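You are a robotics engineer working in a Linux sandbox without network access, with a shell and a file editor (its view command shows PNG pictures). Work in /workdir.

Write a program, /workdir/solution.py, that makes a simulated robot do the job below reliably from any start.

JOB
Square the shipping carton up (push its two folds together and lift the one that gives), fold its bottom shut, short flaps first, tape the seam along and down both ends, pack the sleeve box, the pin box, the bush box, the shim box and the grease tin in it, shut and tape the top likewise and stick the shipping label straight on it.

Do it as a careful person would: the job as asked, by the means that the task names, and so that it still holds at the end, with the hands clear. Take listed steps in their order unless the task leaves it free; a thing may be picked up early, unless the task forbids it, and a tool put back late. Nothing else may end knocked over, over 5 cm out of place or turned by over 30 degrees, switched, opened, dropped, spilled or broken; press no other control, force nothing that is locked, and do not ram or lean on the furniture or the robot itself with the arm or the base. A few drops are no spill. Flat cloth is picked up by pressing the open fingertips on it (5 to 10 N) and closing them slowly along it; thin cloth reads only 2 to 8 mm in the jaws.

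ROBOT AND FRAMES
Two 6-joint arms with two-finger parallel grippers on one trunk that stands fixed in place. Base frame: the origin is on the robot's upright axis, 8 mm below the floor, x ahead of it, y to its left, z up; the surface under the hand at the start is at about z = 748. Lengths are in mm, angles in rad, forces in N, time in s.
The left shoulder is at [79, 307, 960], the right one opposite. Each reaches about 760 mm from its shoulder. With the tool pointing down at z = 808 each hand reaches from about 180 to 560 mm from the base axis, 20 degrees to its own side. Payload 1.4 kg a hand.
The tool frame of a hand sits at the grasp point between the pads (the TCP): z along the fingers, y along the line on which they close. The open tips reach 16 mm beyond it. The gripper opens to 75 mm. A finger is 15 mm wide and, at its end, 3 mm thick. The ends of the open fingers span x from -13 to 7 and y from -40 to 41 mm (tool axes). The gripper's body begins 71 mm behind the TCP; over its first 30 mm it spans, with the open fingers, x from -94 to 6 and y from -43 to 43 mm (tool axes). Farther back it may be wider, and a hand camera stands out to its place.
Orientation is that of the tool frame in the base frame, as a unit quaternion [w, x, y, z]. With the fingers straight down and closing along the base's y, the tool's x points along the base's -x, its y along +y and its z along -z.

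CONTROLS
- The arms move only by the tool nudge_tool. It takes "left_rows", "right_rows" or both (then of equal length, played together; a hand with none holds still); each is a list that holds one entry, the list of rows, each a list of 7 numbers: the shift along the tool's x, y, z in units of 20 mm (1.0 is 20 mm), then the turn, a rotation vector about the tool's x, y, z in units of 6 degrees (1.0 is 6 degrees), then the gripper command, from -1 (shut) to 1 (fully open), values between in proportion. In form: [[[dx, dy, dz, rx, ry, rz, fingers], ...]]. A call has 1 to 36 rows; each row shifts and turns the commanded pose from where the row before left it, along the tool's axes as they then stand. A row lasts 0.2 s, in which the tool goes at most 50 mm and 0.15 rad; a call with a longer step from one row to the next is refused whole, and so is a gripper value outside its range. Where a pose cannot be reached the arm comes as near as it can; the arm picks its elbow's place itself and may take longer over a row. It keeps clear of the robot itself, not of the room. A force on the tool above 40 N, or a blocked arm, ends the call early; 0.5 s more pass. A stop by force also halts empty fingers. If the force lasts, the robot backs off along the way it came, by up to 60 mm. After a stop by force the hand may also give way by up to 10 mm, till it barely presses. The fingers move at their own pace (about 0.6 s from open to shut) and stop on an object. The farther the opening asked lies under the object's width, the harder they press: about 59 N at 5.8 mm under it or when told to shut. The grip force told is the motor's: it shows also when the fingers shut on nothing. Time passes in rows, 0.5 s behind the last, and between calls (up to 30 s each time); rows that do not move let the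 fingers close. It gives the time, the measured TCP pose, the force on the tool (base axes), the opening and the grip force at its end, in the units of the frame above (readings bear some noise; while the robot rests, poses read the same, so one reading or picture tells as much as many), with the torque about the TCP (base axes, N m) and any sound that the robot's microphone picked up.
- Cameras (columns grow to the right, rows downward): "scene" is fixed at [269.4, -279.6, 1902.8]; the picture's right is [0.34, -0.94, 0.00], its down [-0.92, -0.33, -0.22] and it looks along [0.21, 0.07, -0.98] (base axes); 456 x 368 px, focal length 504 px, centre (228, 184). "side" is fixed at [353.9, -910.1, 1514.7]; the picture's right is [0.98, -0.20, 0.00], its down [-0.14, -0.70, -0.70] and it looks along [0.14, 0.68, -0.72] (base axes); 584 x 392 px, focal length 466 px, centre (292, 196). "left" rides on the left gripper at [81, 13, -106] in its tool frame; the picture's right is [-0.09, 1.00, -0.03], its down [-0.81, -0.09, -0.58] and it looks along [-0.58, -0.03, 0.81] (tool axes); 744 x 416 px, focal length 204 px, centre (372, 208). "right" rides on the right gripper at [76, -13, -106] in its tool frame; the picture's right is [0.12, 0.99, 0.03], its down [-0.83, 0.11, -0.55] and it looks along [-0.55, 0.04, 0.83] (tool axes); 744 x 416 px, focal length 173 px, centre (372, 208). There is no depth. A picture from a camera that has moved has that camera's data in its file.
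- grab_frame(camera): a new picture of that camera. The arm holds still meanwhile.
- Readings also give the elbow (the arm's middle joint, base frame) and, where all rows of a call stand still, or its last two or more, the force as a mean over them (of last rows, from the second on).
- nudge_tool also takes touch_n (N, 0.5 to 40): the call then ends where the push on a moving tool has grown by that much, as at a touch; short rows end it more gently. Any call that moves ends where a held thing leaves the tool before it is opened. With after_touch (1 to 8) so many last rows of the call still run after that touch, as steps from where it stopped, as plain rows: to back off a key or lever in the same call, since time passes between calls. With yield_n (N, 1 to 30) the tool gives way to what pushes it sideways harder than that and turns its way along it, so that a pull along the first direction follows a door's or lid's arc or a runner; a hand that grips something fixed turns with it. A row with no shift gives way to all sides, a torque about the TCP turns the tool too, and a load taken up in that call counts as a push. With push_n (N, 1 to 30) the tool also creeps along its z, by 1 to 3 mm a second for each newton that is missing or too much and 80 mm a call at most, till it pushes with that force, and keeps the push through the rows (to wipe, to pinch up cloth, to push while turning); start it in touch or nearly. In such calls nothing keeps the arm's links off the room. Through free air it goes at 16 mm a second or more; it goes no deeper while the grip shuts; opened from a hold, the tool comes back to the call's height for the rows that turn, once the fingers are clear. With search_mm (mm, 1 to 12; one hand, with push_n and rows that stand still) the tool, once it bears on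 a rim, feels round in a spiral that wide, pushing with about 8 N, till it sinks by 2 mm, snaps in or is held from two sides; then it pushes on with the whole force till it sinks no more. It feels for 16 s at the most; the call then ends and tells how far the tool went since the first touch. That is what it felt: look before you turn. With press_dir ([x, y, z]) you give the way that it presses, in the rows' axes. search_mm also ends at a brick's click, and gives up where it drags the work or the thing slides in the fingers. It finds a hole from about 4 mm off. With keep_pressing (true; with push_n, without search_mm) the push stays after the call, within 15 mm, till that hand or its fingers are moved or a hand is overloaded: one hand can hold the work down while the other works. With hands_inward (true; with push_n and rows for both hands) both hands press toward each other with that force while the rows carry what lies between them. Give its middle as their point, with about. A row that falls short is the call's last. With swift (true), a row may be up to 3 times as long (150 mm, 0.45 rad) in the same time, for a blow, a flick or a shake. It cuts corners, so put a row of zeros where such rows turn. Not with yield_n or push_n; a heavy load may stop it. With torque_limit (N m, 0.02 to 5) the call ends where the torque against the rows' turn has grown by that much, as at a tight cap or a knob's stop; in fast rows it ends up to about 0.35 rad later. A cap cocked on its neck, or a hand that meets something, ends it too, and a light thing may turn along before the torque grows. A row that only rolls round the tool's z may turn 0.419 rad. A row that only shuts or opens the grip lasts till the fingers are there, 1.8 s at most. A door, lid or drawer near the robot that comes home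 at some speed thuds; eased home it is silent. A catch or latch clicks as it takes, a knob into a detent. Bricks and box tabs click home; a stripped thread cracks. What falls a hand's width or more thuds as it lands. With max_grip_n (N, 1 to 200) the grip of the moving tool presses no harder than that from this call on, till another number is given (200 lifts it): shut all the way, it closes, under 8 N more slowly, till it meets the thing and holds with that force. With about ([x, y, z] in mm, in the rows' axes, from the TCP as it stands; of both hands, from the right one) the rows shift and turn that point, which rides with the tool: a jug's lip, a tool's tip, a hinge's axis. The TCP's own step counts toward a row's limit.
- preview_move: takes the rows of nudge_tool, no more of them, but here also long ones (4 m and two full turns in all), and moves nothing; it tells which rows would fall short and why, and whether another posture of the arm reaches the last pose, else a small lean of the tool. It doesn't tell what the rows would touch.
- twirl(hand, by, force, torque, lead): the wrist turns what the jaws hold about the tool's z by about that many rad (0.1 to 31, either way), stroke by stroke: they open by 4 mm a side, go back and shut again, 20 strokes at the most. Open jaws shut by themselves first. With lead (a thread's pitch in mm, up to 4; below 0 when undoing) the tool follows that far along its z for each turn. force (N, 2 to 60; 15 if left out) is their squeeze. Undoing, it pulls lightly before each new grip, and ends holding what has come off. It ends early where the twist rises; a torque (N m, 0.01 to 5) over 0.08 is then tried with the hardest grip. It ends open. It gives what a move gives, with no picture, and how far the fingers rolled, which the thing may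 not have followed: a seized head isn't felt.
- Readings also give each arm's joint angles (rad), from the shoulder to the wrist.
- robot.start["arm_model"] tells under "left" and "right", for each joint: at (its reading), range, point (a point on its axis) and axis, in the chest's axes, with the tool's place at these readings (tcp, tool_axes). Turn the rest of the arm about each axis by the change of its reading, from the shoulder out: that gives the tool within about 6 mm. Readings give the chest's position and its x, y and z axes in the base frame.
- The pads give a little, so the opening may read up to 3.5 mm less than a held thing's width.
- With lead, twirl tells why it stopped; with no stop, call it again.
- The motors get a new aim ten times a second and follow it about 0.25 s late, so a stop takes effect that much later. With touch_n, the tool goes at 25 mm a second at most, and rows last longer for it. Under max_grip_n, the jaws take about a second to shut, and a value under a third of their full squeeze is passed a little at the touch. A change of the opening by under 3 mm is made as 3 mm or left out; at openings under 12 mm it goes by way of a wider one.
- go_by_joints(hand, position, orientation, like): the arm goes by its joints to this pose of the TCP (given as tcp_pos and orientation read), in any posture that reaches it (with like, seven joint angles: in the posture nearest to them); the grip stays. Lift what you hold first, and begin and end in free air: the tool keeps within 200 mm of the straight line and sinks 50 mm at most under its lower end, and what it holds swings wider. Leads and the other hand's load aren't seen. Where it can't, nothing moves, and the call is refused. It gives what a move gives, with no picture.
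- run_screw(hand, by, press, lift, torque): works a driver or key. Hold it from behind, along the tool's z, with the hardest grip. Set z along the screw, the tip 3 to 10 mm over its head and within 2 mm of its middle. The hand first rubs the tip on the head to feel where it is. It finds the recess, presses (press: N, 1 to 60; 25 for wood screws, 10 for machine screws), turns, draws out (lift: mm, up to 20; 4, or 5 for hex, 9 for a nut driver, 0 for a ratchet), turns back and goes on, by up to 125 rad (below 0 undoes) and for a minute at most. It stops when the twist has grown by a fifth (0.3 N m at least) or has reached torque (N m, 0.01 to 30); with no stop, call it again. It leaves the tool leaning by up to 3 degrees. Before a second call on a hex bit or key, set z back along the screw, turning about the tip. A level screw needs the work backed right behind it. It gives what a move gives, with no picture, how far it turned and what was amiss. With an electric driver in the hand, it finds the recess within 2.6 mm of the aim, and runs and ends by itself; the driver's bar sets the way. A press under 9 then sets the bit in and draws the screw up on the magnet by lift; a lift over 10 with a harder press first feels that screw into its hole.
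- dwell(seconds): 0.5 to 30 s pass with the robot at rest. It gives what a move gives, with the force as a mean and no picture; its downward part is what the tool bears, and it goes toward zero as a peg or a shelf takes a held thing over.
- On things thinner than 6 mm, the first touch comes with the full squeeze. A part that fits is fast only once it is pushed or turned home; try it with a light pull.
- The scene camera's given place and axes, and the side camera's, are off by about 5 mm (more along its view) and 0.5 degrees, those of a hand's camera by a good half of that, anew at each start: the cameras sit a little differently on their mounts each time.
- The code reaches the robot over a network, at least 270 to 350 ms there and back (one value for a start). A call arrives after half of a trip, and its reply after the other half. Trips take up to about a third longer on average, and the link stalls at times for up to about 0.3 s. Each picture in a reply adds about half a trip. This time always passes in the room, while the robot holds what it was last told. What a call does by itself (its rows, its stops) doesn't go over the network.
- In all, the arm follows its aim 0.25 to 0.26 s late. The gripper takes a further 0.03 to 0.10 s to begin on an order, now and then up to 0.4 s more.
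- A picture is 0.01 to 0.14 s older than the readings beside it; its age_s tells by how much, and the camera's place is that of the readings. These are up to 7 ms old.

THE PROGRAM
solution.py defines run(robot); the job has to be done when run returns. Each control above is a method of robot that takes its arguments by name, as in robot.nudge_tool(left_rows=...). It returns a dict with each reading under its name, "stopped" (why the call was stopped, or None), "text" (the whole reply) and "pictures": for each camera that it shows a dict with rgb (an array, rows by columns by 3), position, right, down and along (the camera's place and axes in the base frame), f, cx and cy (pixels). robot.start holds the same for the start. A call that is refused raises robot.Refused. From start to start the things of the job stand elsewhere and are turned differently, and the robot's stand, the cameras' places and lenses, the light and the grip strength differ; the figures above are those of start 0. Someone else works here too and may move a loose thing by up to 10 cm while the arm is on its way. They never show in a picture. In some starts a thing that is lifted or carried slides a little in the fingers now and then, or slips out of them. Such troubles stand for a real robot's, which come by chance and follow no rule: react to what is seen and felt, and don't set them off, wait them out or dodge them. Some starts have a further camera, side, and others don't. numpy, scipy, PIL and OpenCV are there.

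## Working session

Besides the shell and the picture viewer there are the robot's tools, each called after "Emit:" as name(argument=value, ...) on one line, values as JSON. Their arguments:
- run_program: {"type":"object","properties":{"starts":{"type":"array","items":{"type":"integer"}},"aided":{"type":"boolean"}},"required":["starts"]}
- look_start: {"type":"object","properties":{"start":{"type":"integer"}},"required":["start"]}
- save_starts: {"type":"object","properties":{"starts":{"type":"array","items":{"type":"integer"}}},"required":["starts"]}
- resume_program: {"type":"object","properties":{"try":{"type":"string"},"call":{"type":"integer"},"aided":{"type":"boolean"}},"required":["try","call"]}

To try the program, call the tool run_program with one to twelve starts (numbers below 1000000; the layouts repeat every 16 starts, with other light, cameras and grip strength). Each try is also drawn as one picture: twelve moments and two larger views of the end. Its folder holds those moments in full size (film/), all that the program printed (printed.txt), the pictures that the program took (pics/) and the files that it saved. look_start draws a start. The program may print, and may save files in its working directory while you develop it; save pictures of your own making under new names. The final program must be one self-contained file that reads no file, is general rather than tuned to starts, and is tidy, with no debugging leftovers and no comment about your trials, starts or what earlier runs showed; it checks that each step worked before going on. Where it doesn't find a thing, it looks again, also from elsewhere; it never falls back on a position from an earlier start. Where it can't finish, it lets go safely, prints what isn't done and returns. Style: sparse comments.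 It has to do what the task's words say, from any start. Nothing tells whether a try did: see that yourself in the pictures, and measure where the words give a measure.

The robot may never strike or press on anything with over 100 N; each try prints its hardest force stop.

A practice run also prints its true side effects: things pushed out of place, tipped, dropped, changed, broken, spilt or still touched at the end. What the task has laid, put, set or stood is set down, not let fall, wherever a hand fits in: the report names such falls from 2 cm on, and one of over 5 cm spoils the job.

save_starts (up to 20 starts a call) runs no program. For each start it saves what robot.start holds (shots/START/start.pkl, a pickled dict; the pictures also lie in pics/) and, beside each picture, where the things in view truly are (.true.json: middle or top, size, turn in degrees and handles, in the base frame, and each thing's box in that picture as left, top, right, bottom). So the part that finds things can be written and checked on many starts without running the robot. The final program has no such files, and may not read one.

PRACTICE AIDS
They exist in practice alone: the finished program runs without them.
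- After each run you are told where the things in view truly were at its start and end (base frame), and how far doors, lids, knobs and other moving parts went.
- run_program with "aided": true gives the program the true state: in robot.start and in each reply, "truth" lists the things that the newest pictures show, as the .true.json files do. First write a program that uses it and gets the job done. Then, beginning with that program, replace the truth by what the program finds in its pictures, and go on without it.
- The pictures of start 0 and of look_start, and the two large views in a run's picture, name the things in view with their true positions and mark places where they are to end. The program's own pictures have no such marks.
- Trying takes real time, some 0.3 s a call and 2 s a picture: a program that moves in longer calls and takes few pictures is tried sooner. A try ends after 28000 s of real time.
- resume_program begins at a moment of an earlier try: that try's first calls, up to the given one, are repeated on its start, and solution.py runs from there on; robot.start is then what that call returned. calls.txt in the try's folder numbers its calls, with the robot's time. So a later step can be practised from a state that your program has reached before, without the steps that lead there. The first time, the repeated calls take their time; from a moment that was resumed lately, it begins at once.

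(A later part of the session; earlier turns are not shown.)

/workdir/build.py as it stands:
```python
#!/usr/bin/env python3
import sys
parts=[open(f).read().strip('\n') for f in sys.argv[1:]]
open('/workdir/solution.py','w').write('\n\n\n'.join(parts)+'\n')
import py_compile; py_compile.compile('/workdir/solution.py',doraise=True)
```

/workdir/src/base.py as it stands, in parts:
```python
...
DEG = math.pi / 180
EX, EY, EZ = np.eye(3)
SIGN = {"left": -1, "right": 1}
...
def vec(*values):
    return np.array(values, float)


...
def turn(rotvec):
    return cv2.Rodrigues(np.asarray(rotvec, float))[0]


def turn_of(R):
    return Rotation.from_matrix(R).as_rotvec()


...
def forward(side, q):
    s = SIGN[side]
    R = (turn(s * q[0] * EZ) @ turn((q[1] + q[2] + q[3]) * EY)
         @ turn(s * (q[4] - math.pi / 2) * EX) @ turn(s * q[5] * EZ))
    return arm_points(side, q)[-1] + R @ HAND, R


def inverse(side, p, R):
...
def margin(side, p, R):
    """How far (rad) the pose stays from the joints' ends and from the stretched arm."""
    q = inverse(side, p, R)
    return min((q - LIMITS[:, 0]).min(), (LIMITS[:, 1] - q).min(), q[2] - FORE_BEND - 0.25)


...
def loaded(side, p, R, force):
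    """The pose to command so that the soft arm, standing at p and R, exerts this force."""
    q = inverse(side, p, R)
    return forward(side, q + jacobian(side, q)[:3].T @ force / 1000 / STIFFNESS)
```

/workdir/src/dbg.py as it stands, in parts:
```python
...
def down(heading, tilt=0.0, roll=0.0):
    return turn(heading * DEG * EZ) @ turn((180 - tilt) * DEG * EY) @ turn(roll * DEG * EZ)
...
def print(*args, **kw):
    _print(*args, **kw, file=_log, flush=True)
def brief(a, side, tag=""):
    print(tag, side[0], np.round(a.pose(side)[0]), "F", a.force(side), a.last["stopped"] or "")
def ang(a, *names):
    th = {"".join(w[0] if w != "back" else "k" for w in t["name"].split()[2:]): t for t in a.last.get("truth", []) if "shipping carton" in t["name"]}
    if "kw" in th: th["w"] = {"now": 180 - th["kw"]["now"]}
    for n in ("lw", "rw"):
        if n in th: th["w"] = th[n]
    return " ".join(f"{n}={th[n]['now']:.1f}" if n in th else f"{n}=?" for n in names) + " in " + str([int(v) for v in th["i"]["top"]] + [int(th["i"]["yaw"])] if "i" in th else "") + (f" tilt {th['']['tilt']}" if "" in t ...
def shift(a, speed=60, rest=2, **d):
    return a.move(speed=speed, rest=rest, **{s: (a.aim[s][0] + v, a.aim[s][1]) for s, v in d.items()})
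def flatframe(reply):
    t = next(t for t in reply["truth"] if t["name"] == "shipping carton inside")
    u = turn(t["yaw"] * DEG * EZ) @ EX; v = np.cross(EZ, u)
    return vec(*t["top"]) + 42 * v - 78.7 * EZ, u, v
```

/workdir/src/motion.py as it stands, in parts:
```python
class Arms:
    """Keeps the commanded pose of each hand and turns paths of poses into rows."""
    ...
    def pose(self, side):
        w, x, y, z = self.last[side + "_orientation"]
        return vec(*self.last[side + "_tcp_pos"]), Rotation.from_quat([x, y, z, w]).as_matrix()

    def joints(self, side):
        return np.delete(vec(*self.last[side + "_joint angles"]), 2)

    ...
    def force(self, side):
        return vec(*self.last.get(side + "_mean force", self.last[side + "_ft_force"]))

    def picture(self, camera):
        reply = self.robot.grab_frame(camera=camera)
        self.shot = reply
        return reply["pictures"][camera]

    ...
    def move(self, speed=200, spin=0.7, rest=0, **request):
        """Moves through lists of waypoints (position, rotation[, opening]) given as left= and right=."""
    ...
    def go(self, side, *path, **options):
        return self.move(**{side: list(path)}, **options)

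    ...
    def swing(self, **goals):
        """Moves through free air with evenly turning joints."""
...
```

Emit:
run_program(starts=[6], aided=true)

```text
start 6: the program ran to its end; ended at 86 s after 58 calls; force stops 0; side effects: order carton is still touched; order carton right is still touched; picture: runs/011_start6/film.png
truly, at the start (base frame, mm): shipping carton middle [510.0, -92.0, 750.0], turned -80.0 degrees; sleeve box middle [406.0, 142.0, 762.0], turned -83.0 degrees; shipping carton inside top [469.0, -99.0, 826.0], turned -80.0 degrees; pin box middle [507.0, 183.0, 762.0], turned 64.0 degrees; bush box middle [390.0, 277.0, 764.0], turned 160.0 degrees; shim box middle [563.0, 117.0, 761.0], turned 174.0 degrees; grease tin middle [547.0, 291.0, 763.0], turned 33.0 degrees; shipping label middle [667.0, 138.0, 823.0], turned -92.0 degrees; shipping carton left bottom flap middle [423.0, -72.0, 756.0], turned to 0.0 degrees (shut 90.0, open 0.0); shipping carton front bottom flap middle [426.0, -107.0, 750.0], turned to 0.0 degrees (shut 90.0, open 0.0); shipping carton left wall middle [504.0, -57.0, 756.0], turned to 2.0 degrees (shut 90.0, open 0.0); shipping carton back bottom flap middle [453.0, -255.0, 759.0], turned to 0.0 degrees (shut 90.0, open 0.0); shipping carton right bottom flap middle [463.0, -289.0, 752.0], turned to -0.0 degrees (shut 90.0, open 0.0); shipping carton back wall middle [538.0, -239.0, 759.0], turned to 178.0 degrees (shut 90.0, open 0.0); shipping carton left top flap middle [585.0, -42.0, 756.0], turned to 0.0 degrees (shut 90.0, open 0.0); shipping carton front top flap middle [595.0, -76.0, 750.0], turned to 0.0 degrees (shut 90.0, open 0.0)
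truly, at the end (base frame, mm): shipping carton middle [515.0, -72.0, 757.0], turned -81.0 degrees; sleeve box middle [406.0, 142.0, 762.0], turned -83.0 degrees; shipping carton inside top [473.0, -74.0, 834.0], turned -81.0 degrees; pin box middle [507.0, 183.0, 762.0], turned 64.0 degrees; bush box middle [390.0, 277.0, 764.0], turned 160.0 degrees; shim box middle [563.0, 117.0, 761.0], turned 174.0 degrees; grease tin middle [547.0, 291.0, 763.0], turned 33.0 degrees; shipping label middle [667.0, 138.0, 823.0], turned -92.0 degrees; shipping carton right wall middle [545.0, -255.0, 772.0], turned to 2.0 degrees (shut 90.0, open 0.0); shipping carton left wall middle [510.0, -37.0, 761.0], turned to 2.0 degrees (shut 90.0, open 0.0); shipping carton right bottom flap middle [464.0, -268.0, 772.0], turned to -0.1 degrees (shut 90.0, open 0.0); shipping carton left bottom flap middle [428.0, -51.0, 761.0], turned to 0.1 degrees (shut 90.0, open 0.0); shipping carton back wall middle [540.0, -219.0, 776.0], turned to 178.0 degrees (shut 90.0, open 0.0); shipping carton left top flap middle [591.0, -24.0, 761.0], turned to 0.1 degrees (shut 90.0, open 0.0); shipping carton right top flap middle [627.0, -241.0, 772.0], turned to 0.1 degrees (shut 90.0, open 0.0); shipping carton back bottom flap middle [454.0, -233.0, 776.0], turned to 0.2 degrees (shut 90.0, open 0.0)
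truly, parts that move: shipping carton left bottom flap turns from 90 (shut) to 0 (open) degrees: 0 at the start, 0 to 0.1 on the way, 0.1 at the end; shipping carton front bottom flap turns from 90 (shut) to 0 (open) degrees: 0 at the start, 0 to 0 on the way, 0 at the end; shipping carton left wall turns from 90 (shut) to 0 (open) degrees: 2 at the start, 2 to 2 on the way, 2 at the end; shipping carton back bottom flap turns from 90 (shut) to 0 (open) degrees: 0 at the start, 0 to 0.2 on the way, 0.2 at the end; shipping carton right bottom flap turns from 90 (shut) to 0 (open) degrees: -0 at the start, -0.1 to -0 on the way, -0.1 at the end; shipping carton back wall turns from 90 (shut) to 0 (open) degrees: 178 at the start, 178 to 178 on the way, 178 at the end; shipping carton left top flap turns from 90 (shut) to 0 (open) degrees: 0 at the start, 0 to 0.1 on the way, 0.1 at the end; shipping carton front top flap turns from 90 (shut) to 0 (open) degrees: 0 at the start, 0 to 0 on the way, 0 at the end
```

```bash
cd /workdir; ./lg | tr -s ' '
```

```text
0.9361047120388252 -0.2835886185445382
[488.8 37.3 761.3] l [489. 36. 768.] F [-4. 3.6 6.5] 
[ 557.1 -367.9 763.1] r [ 551. -368. 767.] F [ 4.6 -3.6 4.7] 
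h2 w=2.0 in [468, -92, 826, -79] tilt 0 r [ 552. -353. 768.] F [ 7.3 -8.9 4.7] 
8 w=2.0 in [468, -81, 827, -81] tilt 0 r [ 539. -343. 769.] F [ 8.2 -8.5 -1.8] 
16 w=2.0 in [468, -79, 829, -81] tilt 1 r [ 535. -340. 778.] F [ 6.7 -14.4 -2.3] 
24 w=2.0 in [468, -77, 832, -81] tilt 3 r [ 534. -336. 786.] F [ 4.6 -20.7 -1.7] 
32 w=2.0 in [467, -72, 837, -82] tilt 5 r [ 531. -331. 804.] F [ 3.3 -26.9 -0.4] 
32 w=2.0 in [464, -61, 848, -82] tilt 12 r [ 528. -325. 847.] F [ 3.8 -27.2 3.5] 
 l [488. 27. 772.] F [-3.5 26.6 1.9] 
h5 w=2.0 in [473, -81, 827, -80] tilt 0 r [ 551. -344. 769.] F [ 5.5 -4.1 -0.8] 
8 w=2.0 in [471, -80, 827, -81] tilt 0 r [ 541. -341. 770.] F [ 10.1 -10.3 -1.9] 
16 w=2.0 in [470, -79, 828, -82] tilt 1 r [ 537. -338. 773.] F [ 1.2 -14.4 -2.6] 
24 w=2.0 in [469, -74, 833, -82] tilt 3 r [ 535. -333. 791.] F [ 1.5 -20.5 -1.4] 
32 w=2.0 in [468, -70, 838, -82] tilt 6 r [ 533. -328. 808.] F [ 2. -27.2 0.5] 
32 w=2.0 in [466, -61, 848, -82] tilt 12 r [ 531. -323. 845.] F [ 2.6 -27.3 2.8] 
 l [488. 28. 773.] F [-4.5 27.1 2.4] 
h7.5 w=2.0 in [473, -80, 827, -80] tilt 0 r [ 551. -343. 769.] F [ 9.5 -6.6 -0.4] 
8 w=2.0 in [471, -79, 827, -81] tilt 0 r [ 540. -341. 769.] F [ 10.2 -10. -1.9] 
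16 w=2.0 in [470, -77, 829, -82] tilt 1 r [ 536. -337. 776.] F [ 7.2 -15.8 -2.1] 
24 w=2.0 in [470, -75, 831, -82] tilt 3 r [ 535. -333. 785.] F [ 1.9 -21. -2.2] 
32 w=2.0 in [469, -71, 837, -82] tilt 6 r [ 533. -328. 805.] F [ 4.5 -27.7 -0.4] 
32 w=2.0 in [467, -61, 848, -82] tilt 12 r [ 530. -322. 845.] F [ 0.6 -27. 2.9] 
 l [488. 28. 772.] F [-4.9 27.2 2.4] 
```

```bash
cd /workdir
cat >> src/dbg.py <<'EOF'
def servo(a, n=6, tol=0.6, **goals):
    for _ in range(n):
        if all(abs(a.pose(s)[0][2] - g[0][2]) < tol and np.linalg.norm(a.pose(s)[0] - g[0]) < 3 for s, g in goals.items()): break
        a.move(**{s: (a.aim[s][0] + 1.0 * (p - a.pose(s)[0]), turn(0.7 * turn_of(R @ a.pose(s)[1].T)) @ a.aim[s][1]) for s, (p, R) in goals.items()})
EOF
cat > exp/sq3.py <<'EOF'
def run(robot):
    a = Arms(robot)
    c, u, v = flatframe(robot.start)
    hd = math.degrees(math.atan2(v[1], v[0]))
    R = down(hd); p = c + 75 * u + 28 * EZ
    a.swing(right=(p + 40 * EZ, R, 75), left=(vec(300, 50, 930), down(-40, 20), 0))
    a.go("right", loaded("right", p, R, -5 * EZ), speed=60); brief(a, "right", ang(a, "w"))
    a.go("right", loaded("right", p + vec(20, -50, 0), R, -5 * EZ), speed=60); brief(a, "right", ang(a, "w"))
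    shift(a, right=70 * EZ)
    c, u, v = flatframe(a.last)
    hd = math.degrees(math.atan2(v[1], v[0]))
    tip = vec(2, 0, 16)
    Rl = turn(-40 * DEG * v) @ down(hd, 3)
    Rr = turn(40 * DEG * v) @ down(hd, 0)
    pl = c - 122 * u + 2 * EZ - Rl @ tip
    pr = c + 272 * u + 2 * EZ - Rr @ tip
    print(margin("left", pl, Rl), margin("right", pr, Rr))
    a.swing(left=(pl + 60 * EZ, Rl, 0), right=(pr + 60 * EZ, Rr, 0))
    a.move(left=(pl + 15 * EZ, Rl), right=(pr + 15 * EZ, Rr))
    servo(a, left=(pl + 15 * EZ, Rl), right=(pr + 15 * EZ, Rr), tol=2)
    shift(a, left=-22 * EZ, right=-22 * EZ); brief(a, "left", pl); brief(a, "right", pr)
    zl = a.pose("left")[0][2]; zr = a.pose("right")[0][2]
    for hl, hr in ((3, 7), (4.5, 8.5), (1.5, 5.5), (6, 10)):
        c, u, v = flatframe(a.last)
        pl = c - 120 * u - Rl @ tip; pr = c + 270 * u - Rr @ tip
        pl[2] = zl + hl; pr[2] = zr + hr
        a.move(left=(pl + 15 * EZ, Rl), right=(pr + 10 * EZ, Rr))
        for k in range(6):
            servo(a, left=(pl + 4 * k * u, Rl), right=(pr - 4 * k * u, Rr), n=5 if k == 0 else 2)
            if a.force("left") @ u < -6 and a.force("right") @ u > 6: break
        pl = a.pose("left")[0]; pr = a.pose("right")[0]
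        print("heights", pl[2] - zl, pr[2] - zr, k, ang(a, "w"))
        a.picture("right"); a.picture("left")
        for F, up in ((16, 0), (24, 8), (32, 16), (32, 30)):
            a.move(right=loaded("right", pr + up * EZ, Rr, -F * u + F * up / 370 * EZ), left=loaded("left", pl, Rl, F * u - 1 * EZ), speed=80, rest=4)
            brief(a, "right", f"{F} " + ang(a, "w"))
            if a.last["stopped"] or "w=2." not in ang(a, "w"):
                a.picture("side"); return
        brief(a, "left")
        a.move(right=loaded("right", pr, Rr, -3 * u), left=loaded("left", pl, Rl, 3 * u), speed=120)
EOF
./build.py src/base.py src/motion.py src/dbg.py exp/sq3.py
```

```text
(no output)
```

Emit:
run_program(starts=[13], aided=true)

```text
start 13: the program ran to its end; ended at 46 s after 33 calls; force stops 2, the hardest at 60 N; side effects: order carton back is still touched; picture: runs/012_start13/film.png
truly, at the start (base frame, mm): shipping carton middle [320.0, -278.0, 733.0], turned -86.0 degrees; sleeve box middle [295.0, 148.0, 745.0], turned 82.0 degrees; shipping carton inside top [278.0, -281.0, 810.0], turned -86.0 degrees; pin box middle [274.0, -9.0, 745.0], turned -126.0 degrees; bush box middle [305.0, -85.0, 747.0], turned -161.0 degrees; shim box middle [399.0, 52.0, 744.0], turned 124.0 degrees; grease tin middle [394.0, 139.0, 745.0], turned -50.0 degrees; shipping label middle [522.0, -1.0, 807.0], turned -99.0 degrees; shipping carton left wall middle [318.0, -243.0, 740.0], turned to 2.0 degrees (shut 90.0, open 0.0); shipping carton left bottom flap middle [236.0, -249.0, 740.0], turned to 0.0 degrees (shut 90.0, open 0.0); shipping carton front bottom flap middle [234.0, -284.0, 733.0], turned to 0.0 degrees (shut 90.0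, open 0.0); shipping carton back wall middle [331.0, -428.0, 742.0], turned to 178.0 degrees (shut 90.0, open 0.0); shipping carton back bottom flap middle [244.0, -434.0, 742.0], turned to 0.0 degrees (shut 90.0, open 0.0); shipping carton left top flap middle [400.0, -237.0, 740.0], turned to 0.0 degrees (shut 90.0, open 0.0); shipping carton front top flap middle [407.0, -272.0, 733.0], turned to 0.0 degrees (shut 90.0, open 0.0); shipping carton back top flap middle [417.0, -422.0, 742.0], turned to 0.0 degrees (shut 90.0, open 0.0)
truly, at the end (base frame, mm): shipping carton middle [335.0, -348.0, 737.0], turned -98.0 degrees; sleeve box middle [295.0, 148.0, 745.0], turned 82.0 degrees; shipping carton inside top [293.0, -345.0, 814.0], turned -98.0 degrees; pin box middle [274.0, -9.0, 745.0], turned -126.0 degrees; bush box middle [305.0, -85.0, 747.0], turned -161.0 degrees; shim box middle [399.0, 52.0, 744.0], turned 124.0 degrees; grease tin middle [394.0, 139.0, 745.0], turned -50.0 degrees; shipping label middle [522.0, -1.0, 807.0], turned -99.0 degrees; shipping carton back wall middle [314.0, -497.0, 741.0], turned to 178.0 degrees (shut 90.0, open 0.0); shipping carton back top flap middle [400.0, -509.0, 741.0], turned to 0.0 degrees (shut 90.0, open 0.0); shipping carton back bottom flap middle [229.0, -485.0, 741.0], turned to 0.1 degrees (shut 90.0, open 0.0); shipping carton left wall middle [340.0, -314.0, 745.0], turned to 2.0 degrees (shut 90.0, open 0.0); shipping carton left bottom flap middle [258.0, -302.0, 745.0], turned to 0.0 degrees (shut 90.0, open 0.0); shipping carton left top flap middle [422.0, -325.0, 745.0], turned to -0.8 degrees (shut 90.0, open 0.0); shipping carton front bottom flap middle [250.0, -336.0, 737.0], turned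 to 0.0 degrees (shut 90.0, open 0.0); shipping carton front top flap middle [421.0, -360.0, 738.0], turned to 1.1 degrees (shut 90.0, open 0.0)
truly, parts that move: shipping carton left wall turns from 90 (shut) to 0 (open) degrees: 2 at the start, 2 to 2 on the way, 2 at the end; shipping carton left bottom flap turns from 90 (shut) to 0 (open) degrees: 0 at the start, 0 to 0 on the way, 0 at the end; shipping carton front bottom flap turns from 90 (shut) to 0 (open) degrees: 0 at the start, 0 to 0 on the way, 0 at the end; shipping carton back wall turns from 90 (shut) to 0 (open) degrees: 178 at the start, 178 to 178 on the way, 178 at the end; shipping carton back bottom flap turns from 90 (shut) to 0 (open) degrees: 0 at the start, 0 to 0.1 on the way, 0.1 at the end; shipping carton left top flap turns from 90 (shut) to 0 (open) degrees: 0 at the start, -0.8 to 0 on the way, -0.8 at the end; shipping carton front top flap turns from 90 (shut) to 0 (open) degrees: 0 at the start, 0 to 1.1 on the way, 1.1 at the end; shipping carton back top flap turns from 90 (shut) to 0 (open) degrees: 0 at the start, 0 to 0 on the way, 0 at the end
```

```bash
cd /workdir; ./lg | tr -s ' '
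```

```text
w=2.0 in [278, -281, 810, -86] tilt 0 r [ 326. -349. 760.] F [0.3 0.4 3.6] 
w=2.0 in [296, -319, 810, -88] tilt 0 r [ 341. -396. 760.] F [-4.2 3.5 5.8] 
0.9744713595076864 -1.0257961640754012
[ 334.5 -185.2 745.6] l [ 340. -156. 754.] F [-3.5 11.1 10.4] 
[ 349.8 -599.6 745.6] r [ 402. -548. 818.] F [-2.7 2.5 -1.8] 
heights 2.800000000000068 42.89999999999998 5 w=2.0 in [294, -341, 810, -98] tilt 0
16 w=2.0 in [293, -345, 814, -98] tilt 2 r [ 327. -527. 755.] F [ 2.1 -1.4 4.7] stopped in row 21 (right hand): the force on the tool passed its limit at 43 N (the readings are from after the stop); the commanded pose is now the measured one
```

```bash
cd /workdir; cat > dry.py <<'EOF'
#!/usr/bin/env python3
"""dry.py START: runs solution.py on an ideal kinematic robot, reports poses out of reach."""
import sys,os,pickle,json,glob,traceback
os.makedirs('/tmp/dry',exist_ok=True);os.chdir('/tmp/dry')
G={};exec(compile(open('/workdir/solution.py').read(),'solution.py','exec'),G);np=G['np']
class Fake:
    class Refused(Exception): pass
    def __init__(s,i):
        if os.path.exists('/workdir/'+i):
            r=pickle.load(open('/workdir/'+i,'rb'));s.start=dict(r['last'],truth=r.get('truth',[]),pictures=pickle.load(open('/workdir/shots/0/start.pkl','rb'))['pictures'])
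        else:
            s.start=pickle.load(open(f'/workdir/shots/{i}/start.pkl','rb'))
            s.start['truth']=list({t['name']:t for f in glob.glob(f'/workdir/shots/{i}/pics/*.true.json') for t in json.load(open(f))['things']}.values())
        s.r=dict(s.start);a=G['Arms'](s);s.p={k:a.pose(k) for k in G['SIGN']};s.seen=set();s.n=0
    def nudge_tool(s,**k):
        s.r=dict(s.r);s.n+=1
        for side in G['SIGN']:
            if side+'_rows' not in k: continue
            p,R=s.p[side];worst=(9,)
            for row in k[side+'_rows'][0]:
                assert np.linalg.norm(row[:3])*20<=50 and np.linalg.norm(row[3:6])*6*np.pi/180<=.15
                p=p+R@row[:3]*20;R=R@G['turn'](np.array(row[3:6])*6*np.pi/180)
                worst=min(worst,(G['margin'](side,p,R),list(np.round(p)),list(np.round(G['inverse'](side,p,R),2))))
            if worst[0]<0:
                ln=[f'{f.name}:{f.lineno}' for f in traceback.extract_stack() if f.filename=='solution.py'][:-1]
                if tuple(ln) not in s.seen: print('REACH',side,round(worst[0],2),np.array(worst[1]),np.array2string(np.array(worst[2]),precision=2),*ln)
                s.seen.add(tuple(ln))
            s.p[side]=p,R;x,y,z,w=G['Rotation'].from_matrix(R).as_quat();n=len(k[side+'_rows'][0])
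            s.r.update({side+'_tcp_pos':list(p),side+'_orientation':[w,x,y,z],side+'_finger_gap':(row[6]+1)*37.5,side+'_joint angles':list(np.insert(G['inverse'](side,p,R),2,0))})
        s.r['time_s']+=.9+.2*n
        return s.r
    def dwell(s,seconds): return s.r
    def grab_frame(s,camera): return {'pictures':{camera:s.start['pictures'][camera]},'truth':s.start['truth']}
f=Fake(sys.argv[1]);G['run'](f);print('dry ok',f.n,'calls',round(f.r['time_s']),'s')
EOF
chmod +x dry.py
sed -i 's/R = down(hd); p = c + 75 \* u + 28 \* EZ/R = down(hd, 15); p = c + 75 * u + 28 * EZ/; s/vec(20, -50, 0)/vec(-65, -8, 0)/; s/Rr = turn(40 \* DEG \* v) @ down(hd, 0)/Rr = turn(34 * DEG * v) @ down(hd, 5)/' exp/sq3.py; ./build.py src/base.py src/motion.py src/dbg.py exp/sq3.py; python3 -c "
exec(open('/workdir/src/base.py').read())
v=vec(.98,.18,0);R=turn(34*DEG*v)@turn(10*DEG*EZ)@turn(175*DEG*EY)
for x in (480,495,510): print([round(margin('right',*loaded('right',vec(x,-380,z),R,F*vec(-.18,.98,0))),2) for z,F in ((760,0),(820,0),(790,32))])"
```

```text
[np.float64(0.25), np.float64(0.09), np.float64(-0.17)]
[np.float64(0.13), np.float64(-0.04), np.float64(-0.27)]
[np.float64(-0.15), np.float64(-0.05), np.float64(-0.4)]
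```

```bash
cd /workdir; sed -i 's/@ down(hd, 5)/@ down(hd, 10)/; s/vec(-65, -8, 0)/vec(-78, -8, 0)/' exp/sq3.py; ./build.py src/base.py src/motion.py src/dbg.py exp/sq3.py
```

```text
(no output)
```

Emit:
run_program(starts=[6], aided=true)

```text
start 6: the program ran to its end; ended at 144 s after 106 calls; force stops 2, the hardest at 74 N; side effects: order gun is still touched; picture: runs/013_start6/film.png
truly, at the start (base frame, mm): shipping carton middle [510.0, -92.0, 750.0], turned -80.0 degrees; sleeve box middle [406.0, 142.0, 762.0], turned -83.0 degrees; shipping carton inside top [469.0, -99.0, 826.0], turned -80.0 degrees; pin box middle [507.0, 183.0, 762.0], turned 64.0 degrees; bush box middle [390.0, 277.0, 764.0], turned 160.0 degrees; shim box middle [563.0, 117.0, 761.0], turned 174.0 degrees; grease tin middle [547.0, 291.0, 763.0], turned 33.0 degrees; shipping label middle [667.0, 138.0, 823.0], turned -92.0 degrees; shipping carton left bottom flap middle [423.0, -72.0, 756.0], turned to 0.0 degrees (shut 90.0, open 0.0); shipping carton front bottom flap middle [426.0, -107.0, 750.0], turned to 0.0 degrees (shut 90.0, open 0.0); shipping carton left wall middle [504.0, -57.0, 756.0], turned to 2.0 degrees (shut 90.0, open 0.0); shipping carton back bottom flap middle [453.0, -255.0, 759.0], turned to 0.0 degrees (shut 90.0, open 0.0); shipping carton right bottom flap middle [463.0, -289.0, 752.0], turned to -0.0 degrees (shut 90.0, open 0.0); shipping carton back wall middle [538.0, -239.0, 759.0], turned to 178.0 degrees (shut 90.0, open 0.0); shipping carton left top flap middle [585.0, -42.0, 756.0], turned to 0.0 degrees (shut 90.0, open 0.0); shipping carton front top flap middle [595.0, -76.0, 750.0], turned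 to 0.0 degrees (shut 90.0, open 0.0)
truly, at the end (base frame, mm): shipping carton middle [470.0, -337.0, 750.0], turned -66.0 degrees; sleeve box middle [406.0, 142.0, 762.0], turned -83.0 degrees; shipping carton inside top [431.0, -355.0, 827.0], turned -66.0 degrees; pin box middle [507.0, 183.0, 762.0], turned 64.0 degrees; bush box middle [390.0, 277.0, 764.0], turned 160.0 degrees; shim box middle [563.0, 117.0, 761.0], turned 174.0 degrees; grease tin middle [547.0, 291.0, 763.0], turned 33.0 degrees; shipping label middle [667.0, 138.0, 823.0], turned -92.0 degrees; shipping carton right bottom flap middle [470.0, -540.0, 752.0], turned to 0.2 degrees (shut 90.0, open 0.0); shipping carton right wall middle [545.0, -506.0, 752.0], turned to 2.0 degrees (shut 90.0, open 0.0); shipping carton back wall middle [531.0, -474.0, 759.0], turned to 178.0 degrees (shut 90.0, open 0.0); shipping carton back bottom flap middle [452.0, -509.0, 759.0], turned to 0.2 degrees (shut 90.0, open 0.0); red tape gun middle [605.0, -602.0, 777.0], turned -19.0 degrees; shipping carton right top flap middle [620.0, -473.0, 752.0], turned to -0.1 degrees (shut 90.0, open 0.0); shipping carton back top flap middle [610.0, -439.0, 759.0], turned to 0.1 degrees (shut 90.0, open 0.0); shipping carton left top flap middle [531.0, -271.0, 757.0], turned to 0.2 degrees (shut 90.0, open 0.0)
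truly, parts that move: shipping carton left bottom flap turns from 90 (shut) to 0 (open) degrees: 0 at the start, -0.3 to 0.1 on the way, -0.3 at the end; shipping carton front bottom flap turns from 90 (shut) to 0 (open) degrees: 0 at the start, 0 to 0.7 on the way, 0.7 at the end; shipping carton left wall turns from 90 (shut) to 0 (open) degrees: 2 at the start, 2 to 2 on the way, 2 at the end; shipping carton back bottom flap turns from 90 (shut) to 0 (open) degrees: 0 at the start, 0 to 0.2 on the way, 0.2 at the end; shipping carton right bottom flap turns from 90 (shut) to 0 (open) degrees: -0 at the start, -0 to 0.4 on the way, 0.2 at the end; shipping carton back wall turns from 90 (shut) to 0 (open) degrees: 178 at the start, 178 to 178 on the way, 178 at the end; shipping carton left top flap turns from 90 (shut) to 0 (open) degrees: 0 at the start, 0 to 0.2 on the way, 0.2 at the end; shipping carton front top flap turns from 90 (shut) to 0 (open) degrees: 0 at the start, 0 to 0.1 on the way, 0.1 at the end
```

```bash
cd /workdir; ./lg | tr -s ' '
```

```text
w=2.0 in [469, -99, 826, -80] tilt 0 r [ 516. -166. 780.] F [1.2 0.6 5.8] 
w=2.0 in [429, -102, 826, -78] tilt 0 r [ 468. -168. 781.] F [5.3 0.4 6.3] 
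1.014396736894789 -0.15611880243330048
[432.3 34.7 761.6] l [428. 34. 768.] F [-4.4 4.1 8.9] 
[ 523.3 -368.5 762.7] r [ 531. -370. 774.] F [-6. 2.4 1.1] 
heights 3.1000000000000227 5.100000000000023 5 w=2.0 in [425, -98, 826, -82] tilt 0
16 w=2.0 in [430, -127, 826, -82] tilt 0 r [ 488. -278. 798.] F [ 0.5 -0.7 0.5] 
24 w=2.0 in [430, -127, 826, -82] tilt 0 r [ 483. -243. 808.] F [ 6. -1.5 -2.1] 
32 w=2.0 in [430, -127, 826, -82] tilt 0 r [ 483. -243. 808.] F [ 5.7 -2. -2.7] 
32 w=2.0 in [430, -127, 826, -82] tilt 0 r [ 478. -240. 828.] F [ 7.7 -2.3 -2.4] 
 l [446. -69. 837.] F [ 1.1 -0.1 -3. ] 
heights 6.2000000000000455 4.0 5 w=2.0 in [436, -122, 827, -85] tilt 0
16 w=2.0 in [435, -149, 826, -83] tilt 0 r [ 492. -308. 786.] F [-2. 0.6 -2.4] 
24 w=2.0 in [435, -149, 826, -83] tilt 0 r [ 488. -290. 796.] F [ 8. -3. -3.2] 
32 w=2.0 in [435, -149, 826, -83] tilt 0 r [ 481. -272. 810.] F [ 2.8 -1.5 -3. ] 
32 w=2.0 in [435, -149, 826, -83] tilt 0 r [ 478. -268. 833.] F [ 6.7 -2.9 -2.1] 
 l [442. -99. 833.] F [-0.1 0.6 -2.6] 
heights 1.7999999999999545 9.899999999999977 5 w=2.0 in [435, -145, 827, -85] tilt 0
16 w=2.0 in [436, -161, 830, -85] tilt 2 r [ 466. -382. 775.] F [-0.2 -8.4 15. ] 
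24 w=2.0 in [439, -182, 836, -84] tilt 3 r [ 473. -342. 781.] F [-0. -6.2 8.9] 
32 w=2.0 in [432, -211, 846, -83] tilt 5 r [ 459. -300. 791.] F [ 2.1 -7.6 6.8] 
32 w=2.0 in [425, -220, 848, -84] tilt 6 r [ 443. -285. 795.] F [ 5.1 -5.8 2.2] 
 l [ 441. -104. 804.] F [-1.6 5.8 -3.7] 
heights 7.0 28.199999999999932 5 w=2.0 in [432, -356, 827, -66] tilt 0
16 w=2.0 in [432, -356, 827, -66] tilt 0 r [ 502. -546. 803.] F [-2.8 1.5 2. ] 
24 w=2.0 in [431, -355, 827, -66] tilt 0 r [ 471. -512. 790.] F [ 4.4 -4.4 -1.2] 
32 w=2.0 in [431, -355, 827, -66] tilt 0 r [ 456. -482. 802.] F [ 7.5 -7.2 -1.9] 
32 w=2.0 in [431, -355, 827, -66] tilt 0 r [ 442. -471. 806.] F [ 6.4 -6.2 -1.7] 
 l [ 442. -216. 831.] F [-5.9 6.5 2.4] 
```

```bash
cd /workdir; cat > exp/fric.py <<'EOF'
def run(robot):
    a = Arms(robot)
    rng = np.random.default_rng(1)
    data = []
    for k in range(60):
        goals = {}
        for s in SIGN:
            while True:
                if k % 3:
                    q = inverse(s, *a.aim[s]) + rng.normal(size=6) * (0.05 if k % 3 == 1 else 0.015)
                    p, R = forward(s, q)
                else:
                    p = vec(rng.uniform(260, 560), -SIGN[s] * rng.uniform(170, 420), rng.uniform(900, 1000))
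                    R = turn(rng.uniform(-30, 30) * DEG * EX) @ down(0, rng.uniform(0, 70), rng.uniform(-80, 80))
                if margin(s, p, R) > 0.05 and p[2] > 880: break
            goals[s] = p, R
        a.swing(**goals)
        first = {s: a.joints(s) for s in SIGN}
        a.last = robot.dwell(seconds=0.5)
        data.append({s: (inverse(s, *a.aim[s]), first[s], inverse(s, *a.pose(s)), a.joints(s), a.force(s), a.last[s + "_moment"]) for s in SIGN})
    pickle.dump(data, open("fric.pkl", "wb"))
EOF
./build.py src/base.py src/motion.py src/dbg.py exp/fric.py; ./dry.py 4
```

```text
dry ok 60 calls 110 s
```

Emit:
run_program(starts=[4,8], aided=true)

```text
start 4: the program ran to its end; ended at 193 s after 120 calls; force stops 0; side effects: none; picture: runs/014_start4/film.png
truly, at the start (base frame, mm): shipping carton middle [514.0, -278.0, 736.0], turned -103.0 degrees; sleeve box middle [499.0, -81.0, 749.0], turned -20.0 degrees; shipping carton inside top [473.0, -268.0, 812.0], turned -103.0 degrees; pin box middle [578.0, 187.0, 749.0], turned 3.0 degrees; bush box middle [423.0, 118.0, 751.0], turned -154.0 degrees; shim box middle [528.0, 56.0, 748.0], turned 34.0 degrees; grease tin middle [566.0, -31.0, 749.0], turned 101.0 degrees; shipping label middle [689.0, 29.0, 809.0], turned -90.0 degrees; shipping carton left bottom flap middle [442.0, -225.0, 742.0], turned to 0.0 degrees (shut 90.0, open 0.0); shipping carton front bottom flap middle [430.0, -258.0, 736.0], turned to 0.0 degrees (shut 90.0, open 0.0); shipping carton left wall middle [523.0, -244.0, 742.0], turned to 2.0 degrees (shut 90.0, open 0.0); shipping carton back bottom flap middle [396.0, -404.0, 745.0], turned to 0.0 degrees (shut 90.0, open 0.0);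 shipping carton back wall middle [480.0, -424.0, 745.0], turned to 178.0 degrees (shut 90.0, open 0.0); shipping carton left top flap middle [603.0, -263.0, 742.0], turned to 0.0 degrees (shut 90.0, open 0.0); shipping carton front top flap middle [598.0, -298.0, 736.0], turned to 0.0 degrees (shut 90.0, open 0.0); shipping carton back top flap middle [564.0, -444.0, 745.0], turned to 0.0 degrees (shut 90.0, open 0.0)
truly, at the end (base frame, mm): shipping carton middle [514.0, -278.0, 736.0], turned -103.0 degrees; sleeve box middle [499.0, -81.0, 749.0], turned -20.0 degrees; shipping carton inside top [473.0, -268.0, 812.0], turned -103.0 degrees; pin box middle [578.0, 187.0, 749.0], turned 3.0 degrees; bush box middle [423.0, 118.0, 751.0], turned -154.0 degrees; shim box middle [528.0, 56.0, 748.0], turned 34.0 degrees; grease tin middle [566.0, -31.0, 749.0], turned 101.0 degrees; shipping label middle [689.0, 29.0, 809.0], turned -90.0 degrees; shipping carton back bottom flap middle [396.0, -404.0, 745.0], turned to 0.0 degrees (shut 90.0, open 0.0); shipping carton front bottom flap middle [430.0, -258.0, 736.0], turned to 0.0 degrees (shut 90.0, open 0.0); shipping carton left bottom flap middle [442.0, -225.0, 742.0], turned to 0.0 degrees (shut 90.0, open 0.0); shipping carton back wall middle [480.0, -424.0, 745.0], turned to 178.0 degrees (shut 90.0, open 0.0); shipping carton left wall middle [523.0, -244.0, 742.0], turned to 2.0 degrees (shut 90.0, open 0.0); shipping carton back top flap middle [564.0, -444.0, 745.0], turned to 0.0 degrees (shut 90.0, open 0.0); shipping carton front top flap middle [598.0, -298.0, 736.0], turned to 0.0 degrees (shut 90.0, open 0.0); shipping carton left top flap middle [603.0, -263.0, 742.0], turned to 0.0 degrees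 (shut 90.0, open 0.0)
truly, parts that move: shipping carton left bottom flap turns from 90 (shut) to 0 (open) degrees: 0 at the start, 0 to 0 on the way, 0 at the end; shipping carton front bottom flap turns from 90 (shut) to 0 (open) degrees: 0 at the start, 0 to 0 on the way, 0 at the end; shipping carton left wall turns from 90 (shut) to 0 (open) degrees: 2 at the start, 2 to 2 on the way, 2 at the end; shipping carton back bottom flap turns from 90 (shut) to 0 (open) degrees: 0 at the start, 0 to 0 on the way, 0 at the end; shipping carton back wall turns from 90 (shut) to 0 (open) degrees: 178 at the start, 178 to 178 on the way, 178 at the end; shipping carton left top flap turns from 90 (shut) to 0 (open) degrees: 0 at the start, 0 to 0 on the way, 0 at the end; shipping carton front top flap turns from 90 (shut) to 0 (open) degrees: 0 at the start, 0 to 0 on the way, 0 at the end; shipping carton back top flap turns from 90 (shut) to 0 (open) degrees: 0 at the start, 0 to 0 on the way, 0 at the end

start 8: the program ran to its end; ended at 192 s after 120 calls; force stops 0; side effects: none; picture: runs/014_start8/film.png
truly, at the start (base frame, mm): sleeve box middle [582.0, 61.0, 757.0], turned 64.0 degrees; shipping carton inside top [488.0, -92.0, 822.0], turned -105.0 degrees; pin box middle [452.0, 152.0, 757.0], turned 93.0 degrees; bush box middle [462.0, 59.0, 759.0], turned -179.0 degrees; shim box middle [529.0, 276.0, 756.0], turned 32.0 degrees; grease tin middle [654.0, 263.0, 759.0], turned 18.0 degrees; shipping label middle [732.0, 102.0, 819.0], turned -60.0 degrees; shipping carton back bottom flap middle [406.0, -226.0, 754.0], turned to 0.0 degrees (shut 90.0, open 0.0); shipping carton front bottom flap middle [445.0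, -81.0, 745.0], turned to 0.0 degrees (shut 90.0, open 0.0); shipping carton left bottom flap middle [458.0, -48.0, 752.0], turned to 0.0 degrees (shut 90.0, open 0.0); shipping carton right bottom flap middle [401.0, -261.0, 748.0], turned to -0.0 degrees (shut 90.0, open 0.0); shipping carton back wall middle [490.0, -248.0, 754.0], turned to 178.0 degrees (shut 90.0, open 0.0); shipping carton left wall middle [538.0, -69.0, 752.0], turned to 2.0 degrees (shut 90.0, open 0.0); shipping carton right wall middle [480.0, -282.0, 748.0], turned to 2.0 degrees (shut 90.0, open 0.0); shipping carton back top flap middle [573.0, -271.0, 754.0], turned to 0.0 degrees (shut 90.0, open 0.0); shipping carton front top flap middle [612.0, -126.0, 745.0], turned to 0.0 degrees (shut 90.0, open 0.0)
truly, at the end (base frame, mm): sleeve box middle [582.0, 61.0, 757.0], turned 64.0 degrees; shipping carton inside top [488.0, -92.0, 822.0], turned -105.0 degrees; pin box middle [452.0, 152.0, 757.0], turned 93.0 degrees; bush box middle [462.0, 59.0, 759.0], turned -179.0 degrees; shim box middle [529.0, 276.0, 756.0], turned 32.0 degrees; grease tin middle [654.0, 263.0, 759.0], turned 18.0 degrees; shipping label middle [732.0, 102.0, 819.0], turned -60.0 degrees; shipping carton right bottom flap middle [401.0, -261.0, 748.0], turned to -0.0 degrees (shut 90.0, open 0.0); shipping carton back bottom flap middle [406.0, -226.0, 754.0], turned to 0.0 degrees (shut 90.0, open 0.0); shipping carton right wall middle [480.0, -282.0, 748.0], turned to 2.0 degrees (shut 90.0, open 0.0); shipping carton back wall middle [490.0, -248.0, 754.0], turned to 178.0 degrees (shut 90.0, open 0.0); shipping carton right top flap middle [560.0, -303.0, 748.0], turned to -0.0 degrees (shut 90.0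, open 0.0); shipping carton back top flap middle [573.0, -271.0, 754.0], turned to 0.0 degrees (shut 90.0, open 0.0); shipping carton left bottom flap middle [458.0, -48.0, 752.0], turned to 0.0 degrees (shut 90.0, open 0.0); label feeder middle [755.0, 115.0, 781.0], turned -60.0 degrees; shipping carton front bottom flap middle [445.0, -81.0, 745.0], turned to 0.0 degrees (shut 90.0, open 0.0)
truly, parts that move: shipping carton back bottom flap turns from 90 (shut) to 0 (open) degrees: 0 at the start, 0 to 0 on the way, 0 at the end; shipping carton front bottom flap turns from 90 (shut) to 0 (open) degrees: 0 at the start, 0 to 0 on the way, 0 at the end; shipping carton left bottom flap turns from 90 (shut) to 0 (open) degrees: 0 at the start, 0 to 0 on the way, 0 at the end; shipping carton right bottom flap turns from 90 (shut) to 0 (open) degrees: -0 at the start, -0 to -0 on the way, -0 at the end; shipping carton back wall turns from 90 (shut) to 0 (open) degrees: 178 at the start, 178 to 178 on the way, 178 at the end; shipping carton left wall turns from 90 (shut) to 0 (open) degrees: 2 at the start, 2 to 2 on the way, 2 at the end; shipping carton right wall turns from 90 (shut) to 0 (open) degrees: 2 at the start, 2 to 2 on the way, 2 at the end; shipping carton back top flap turns from 90 (shut) to 0 (open) degrees: 0 at the start, 0 to 0 on the way, 0 at the end
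```

```bash
cd /workdir; python3 - <<'EOF'
import pickle,glob
exec(open('src/base.py').read())
np.set_printoptions(precision=1,suppress=True,linewidth=200)
for f in sorted(glob.glob('runs/*/fric.pkl')):
    D=pickle.load(open(f,'rb'))
    for s in SIGN:
        qa=np.array([d[s][0] for d in D]);q1=np.array([d[s][1] for d in D]);q=np.array([(d[s][2]+d[s][3])/2 for d in D])
        lag=(qa-q)[1:]*1000;dq=np.diff(q,axis=0)*1000
        print(f,s,'settle',np.abs(q-q1).mean(0)*1000)
        for j in range(6):
            P=dq[:,j]>8;N=dq[:,j]<-8
            print('  j',j+1,'pos %.1f+-%.1f neg %.1f+-%.1f'%(lag[P,j].mean(),lag[P,j].std(),lag[N,j].mean(),lag[N,j].std()),end=';')
        print()
EOF
```

```text
runs/014_start4/fric.pkl left settle [0.7 0.9 1.1 6.2 4.9 5.8]
  j 1 pos 3.5+-3.1 neg -3.2+-3.9;  j 2 pos 13.7+-4.8 neg -11.6+-6.5;  j 3 pos 11.4+-4.9 neg -14.4+-5.8;  j 4 pos 10.8+-5.0 neg -15.3+-6.7;  j 5 pos 10.0+-3.7 neg -12.8+-4.3;  j 6 pos 9.3+-2.4 neg -9.3+-3.4;
runs/014_start4/fric.pkl right settle [0.7 0.6 1.  5.4 5.  6.7]
  j 1 pos 3.4+-3.6 neg -5.9+-2.6;  j 2 pos 14.1+-4.7 neg -13.6+-7.3;  j 3 pos 13.5+-4.4 neg -14.8+-5.6;  j 4 pos 7.1+-4.4 neg -12.9+-5.8;  j 5 pos 9.6+-3.6 neg -10.4+-2.9;  j 6 pos 9.6+-2.8 neg -13.5+-3.8;
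runs/014_start8/fric.pkl left settle [0.9 0.6 1.1 6.  4.8 5.5]
  j 1 pos 4.7+-3.4 neg -6.3+-2.9;  j 2 pos 13.5+-5.8 neg -7.3+-6.6;  j 3 pos 8.7+-4.3 neg -16.3+-4.2;  j 4 pos 12.9+-4.5 neg -12.8+-6.6;  j 5 pos 9.5+-3.5 neg -11.9+-5.2;  j 6 pos 6.7+-3.5 neg -9.5+-2.9;
runs/014_start8/fric.pkl right settle [0.5 1.  0.9 4.9 5.1 6.5]
  j 1 pos 6.3+-4.6 neg -3.7+-3.2;  j 2 pos 15.8+-3.5 neg -10.0+-7.4;  j 3 pos 8.4+-3.7 neg -17.2+-3.4;  j 4 pos 13.7+-5.3 neg -15.3+-4.4;  j 5 pos 11.0+-3.6 neg -10.1+-2.9;  j 6 pos 10.8+-3.6 neg -11.0+-3.6;
```

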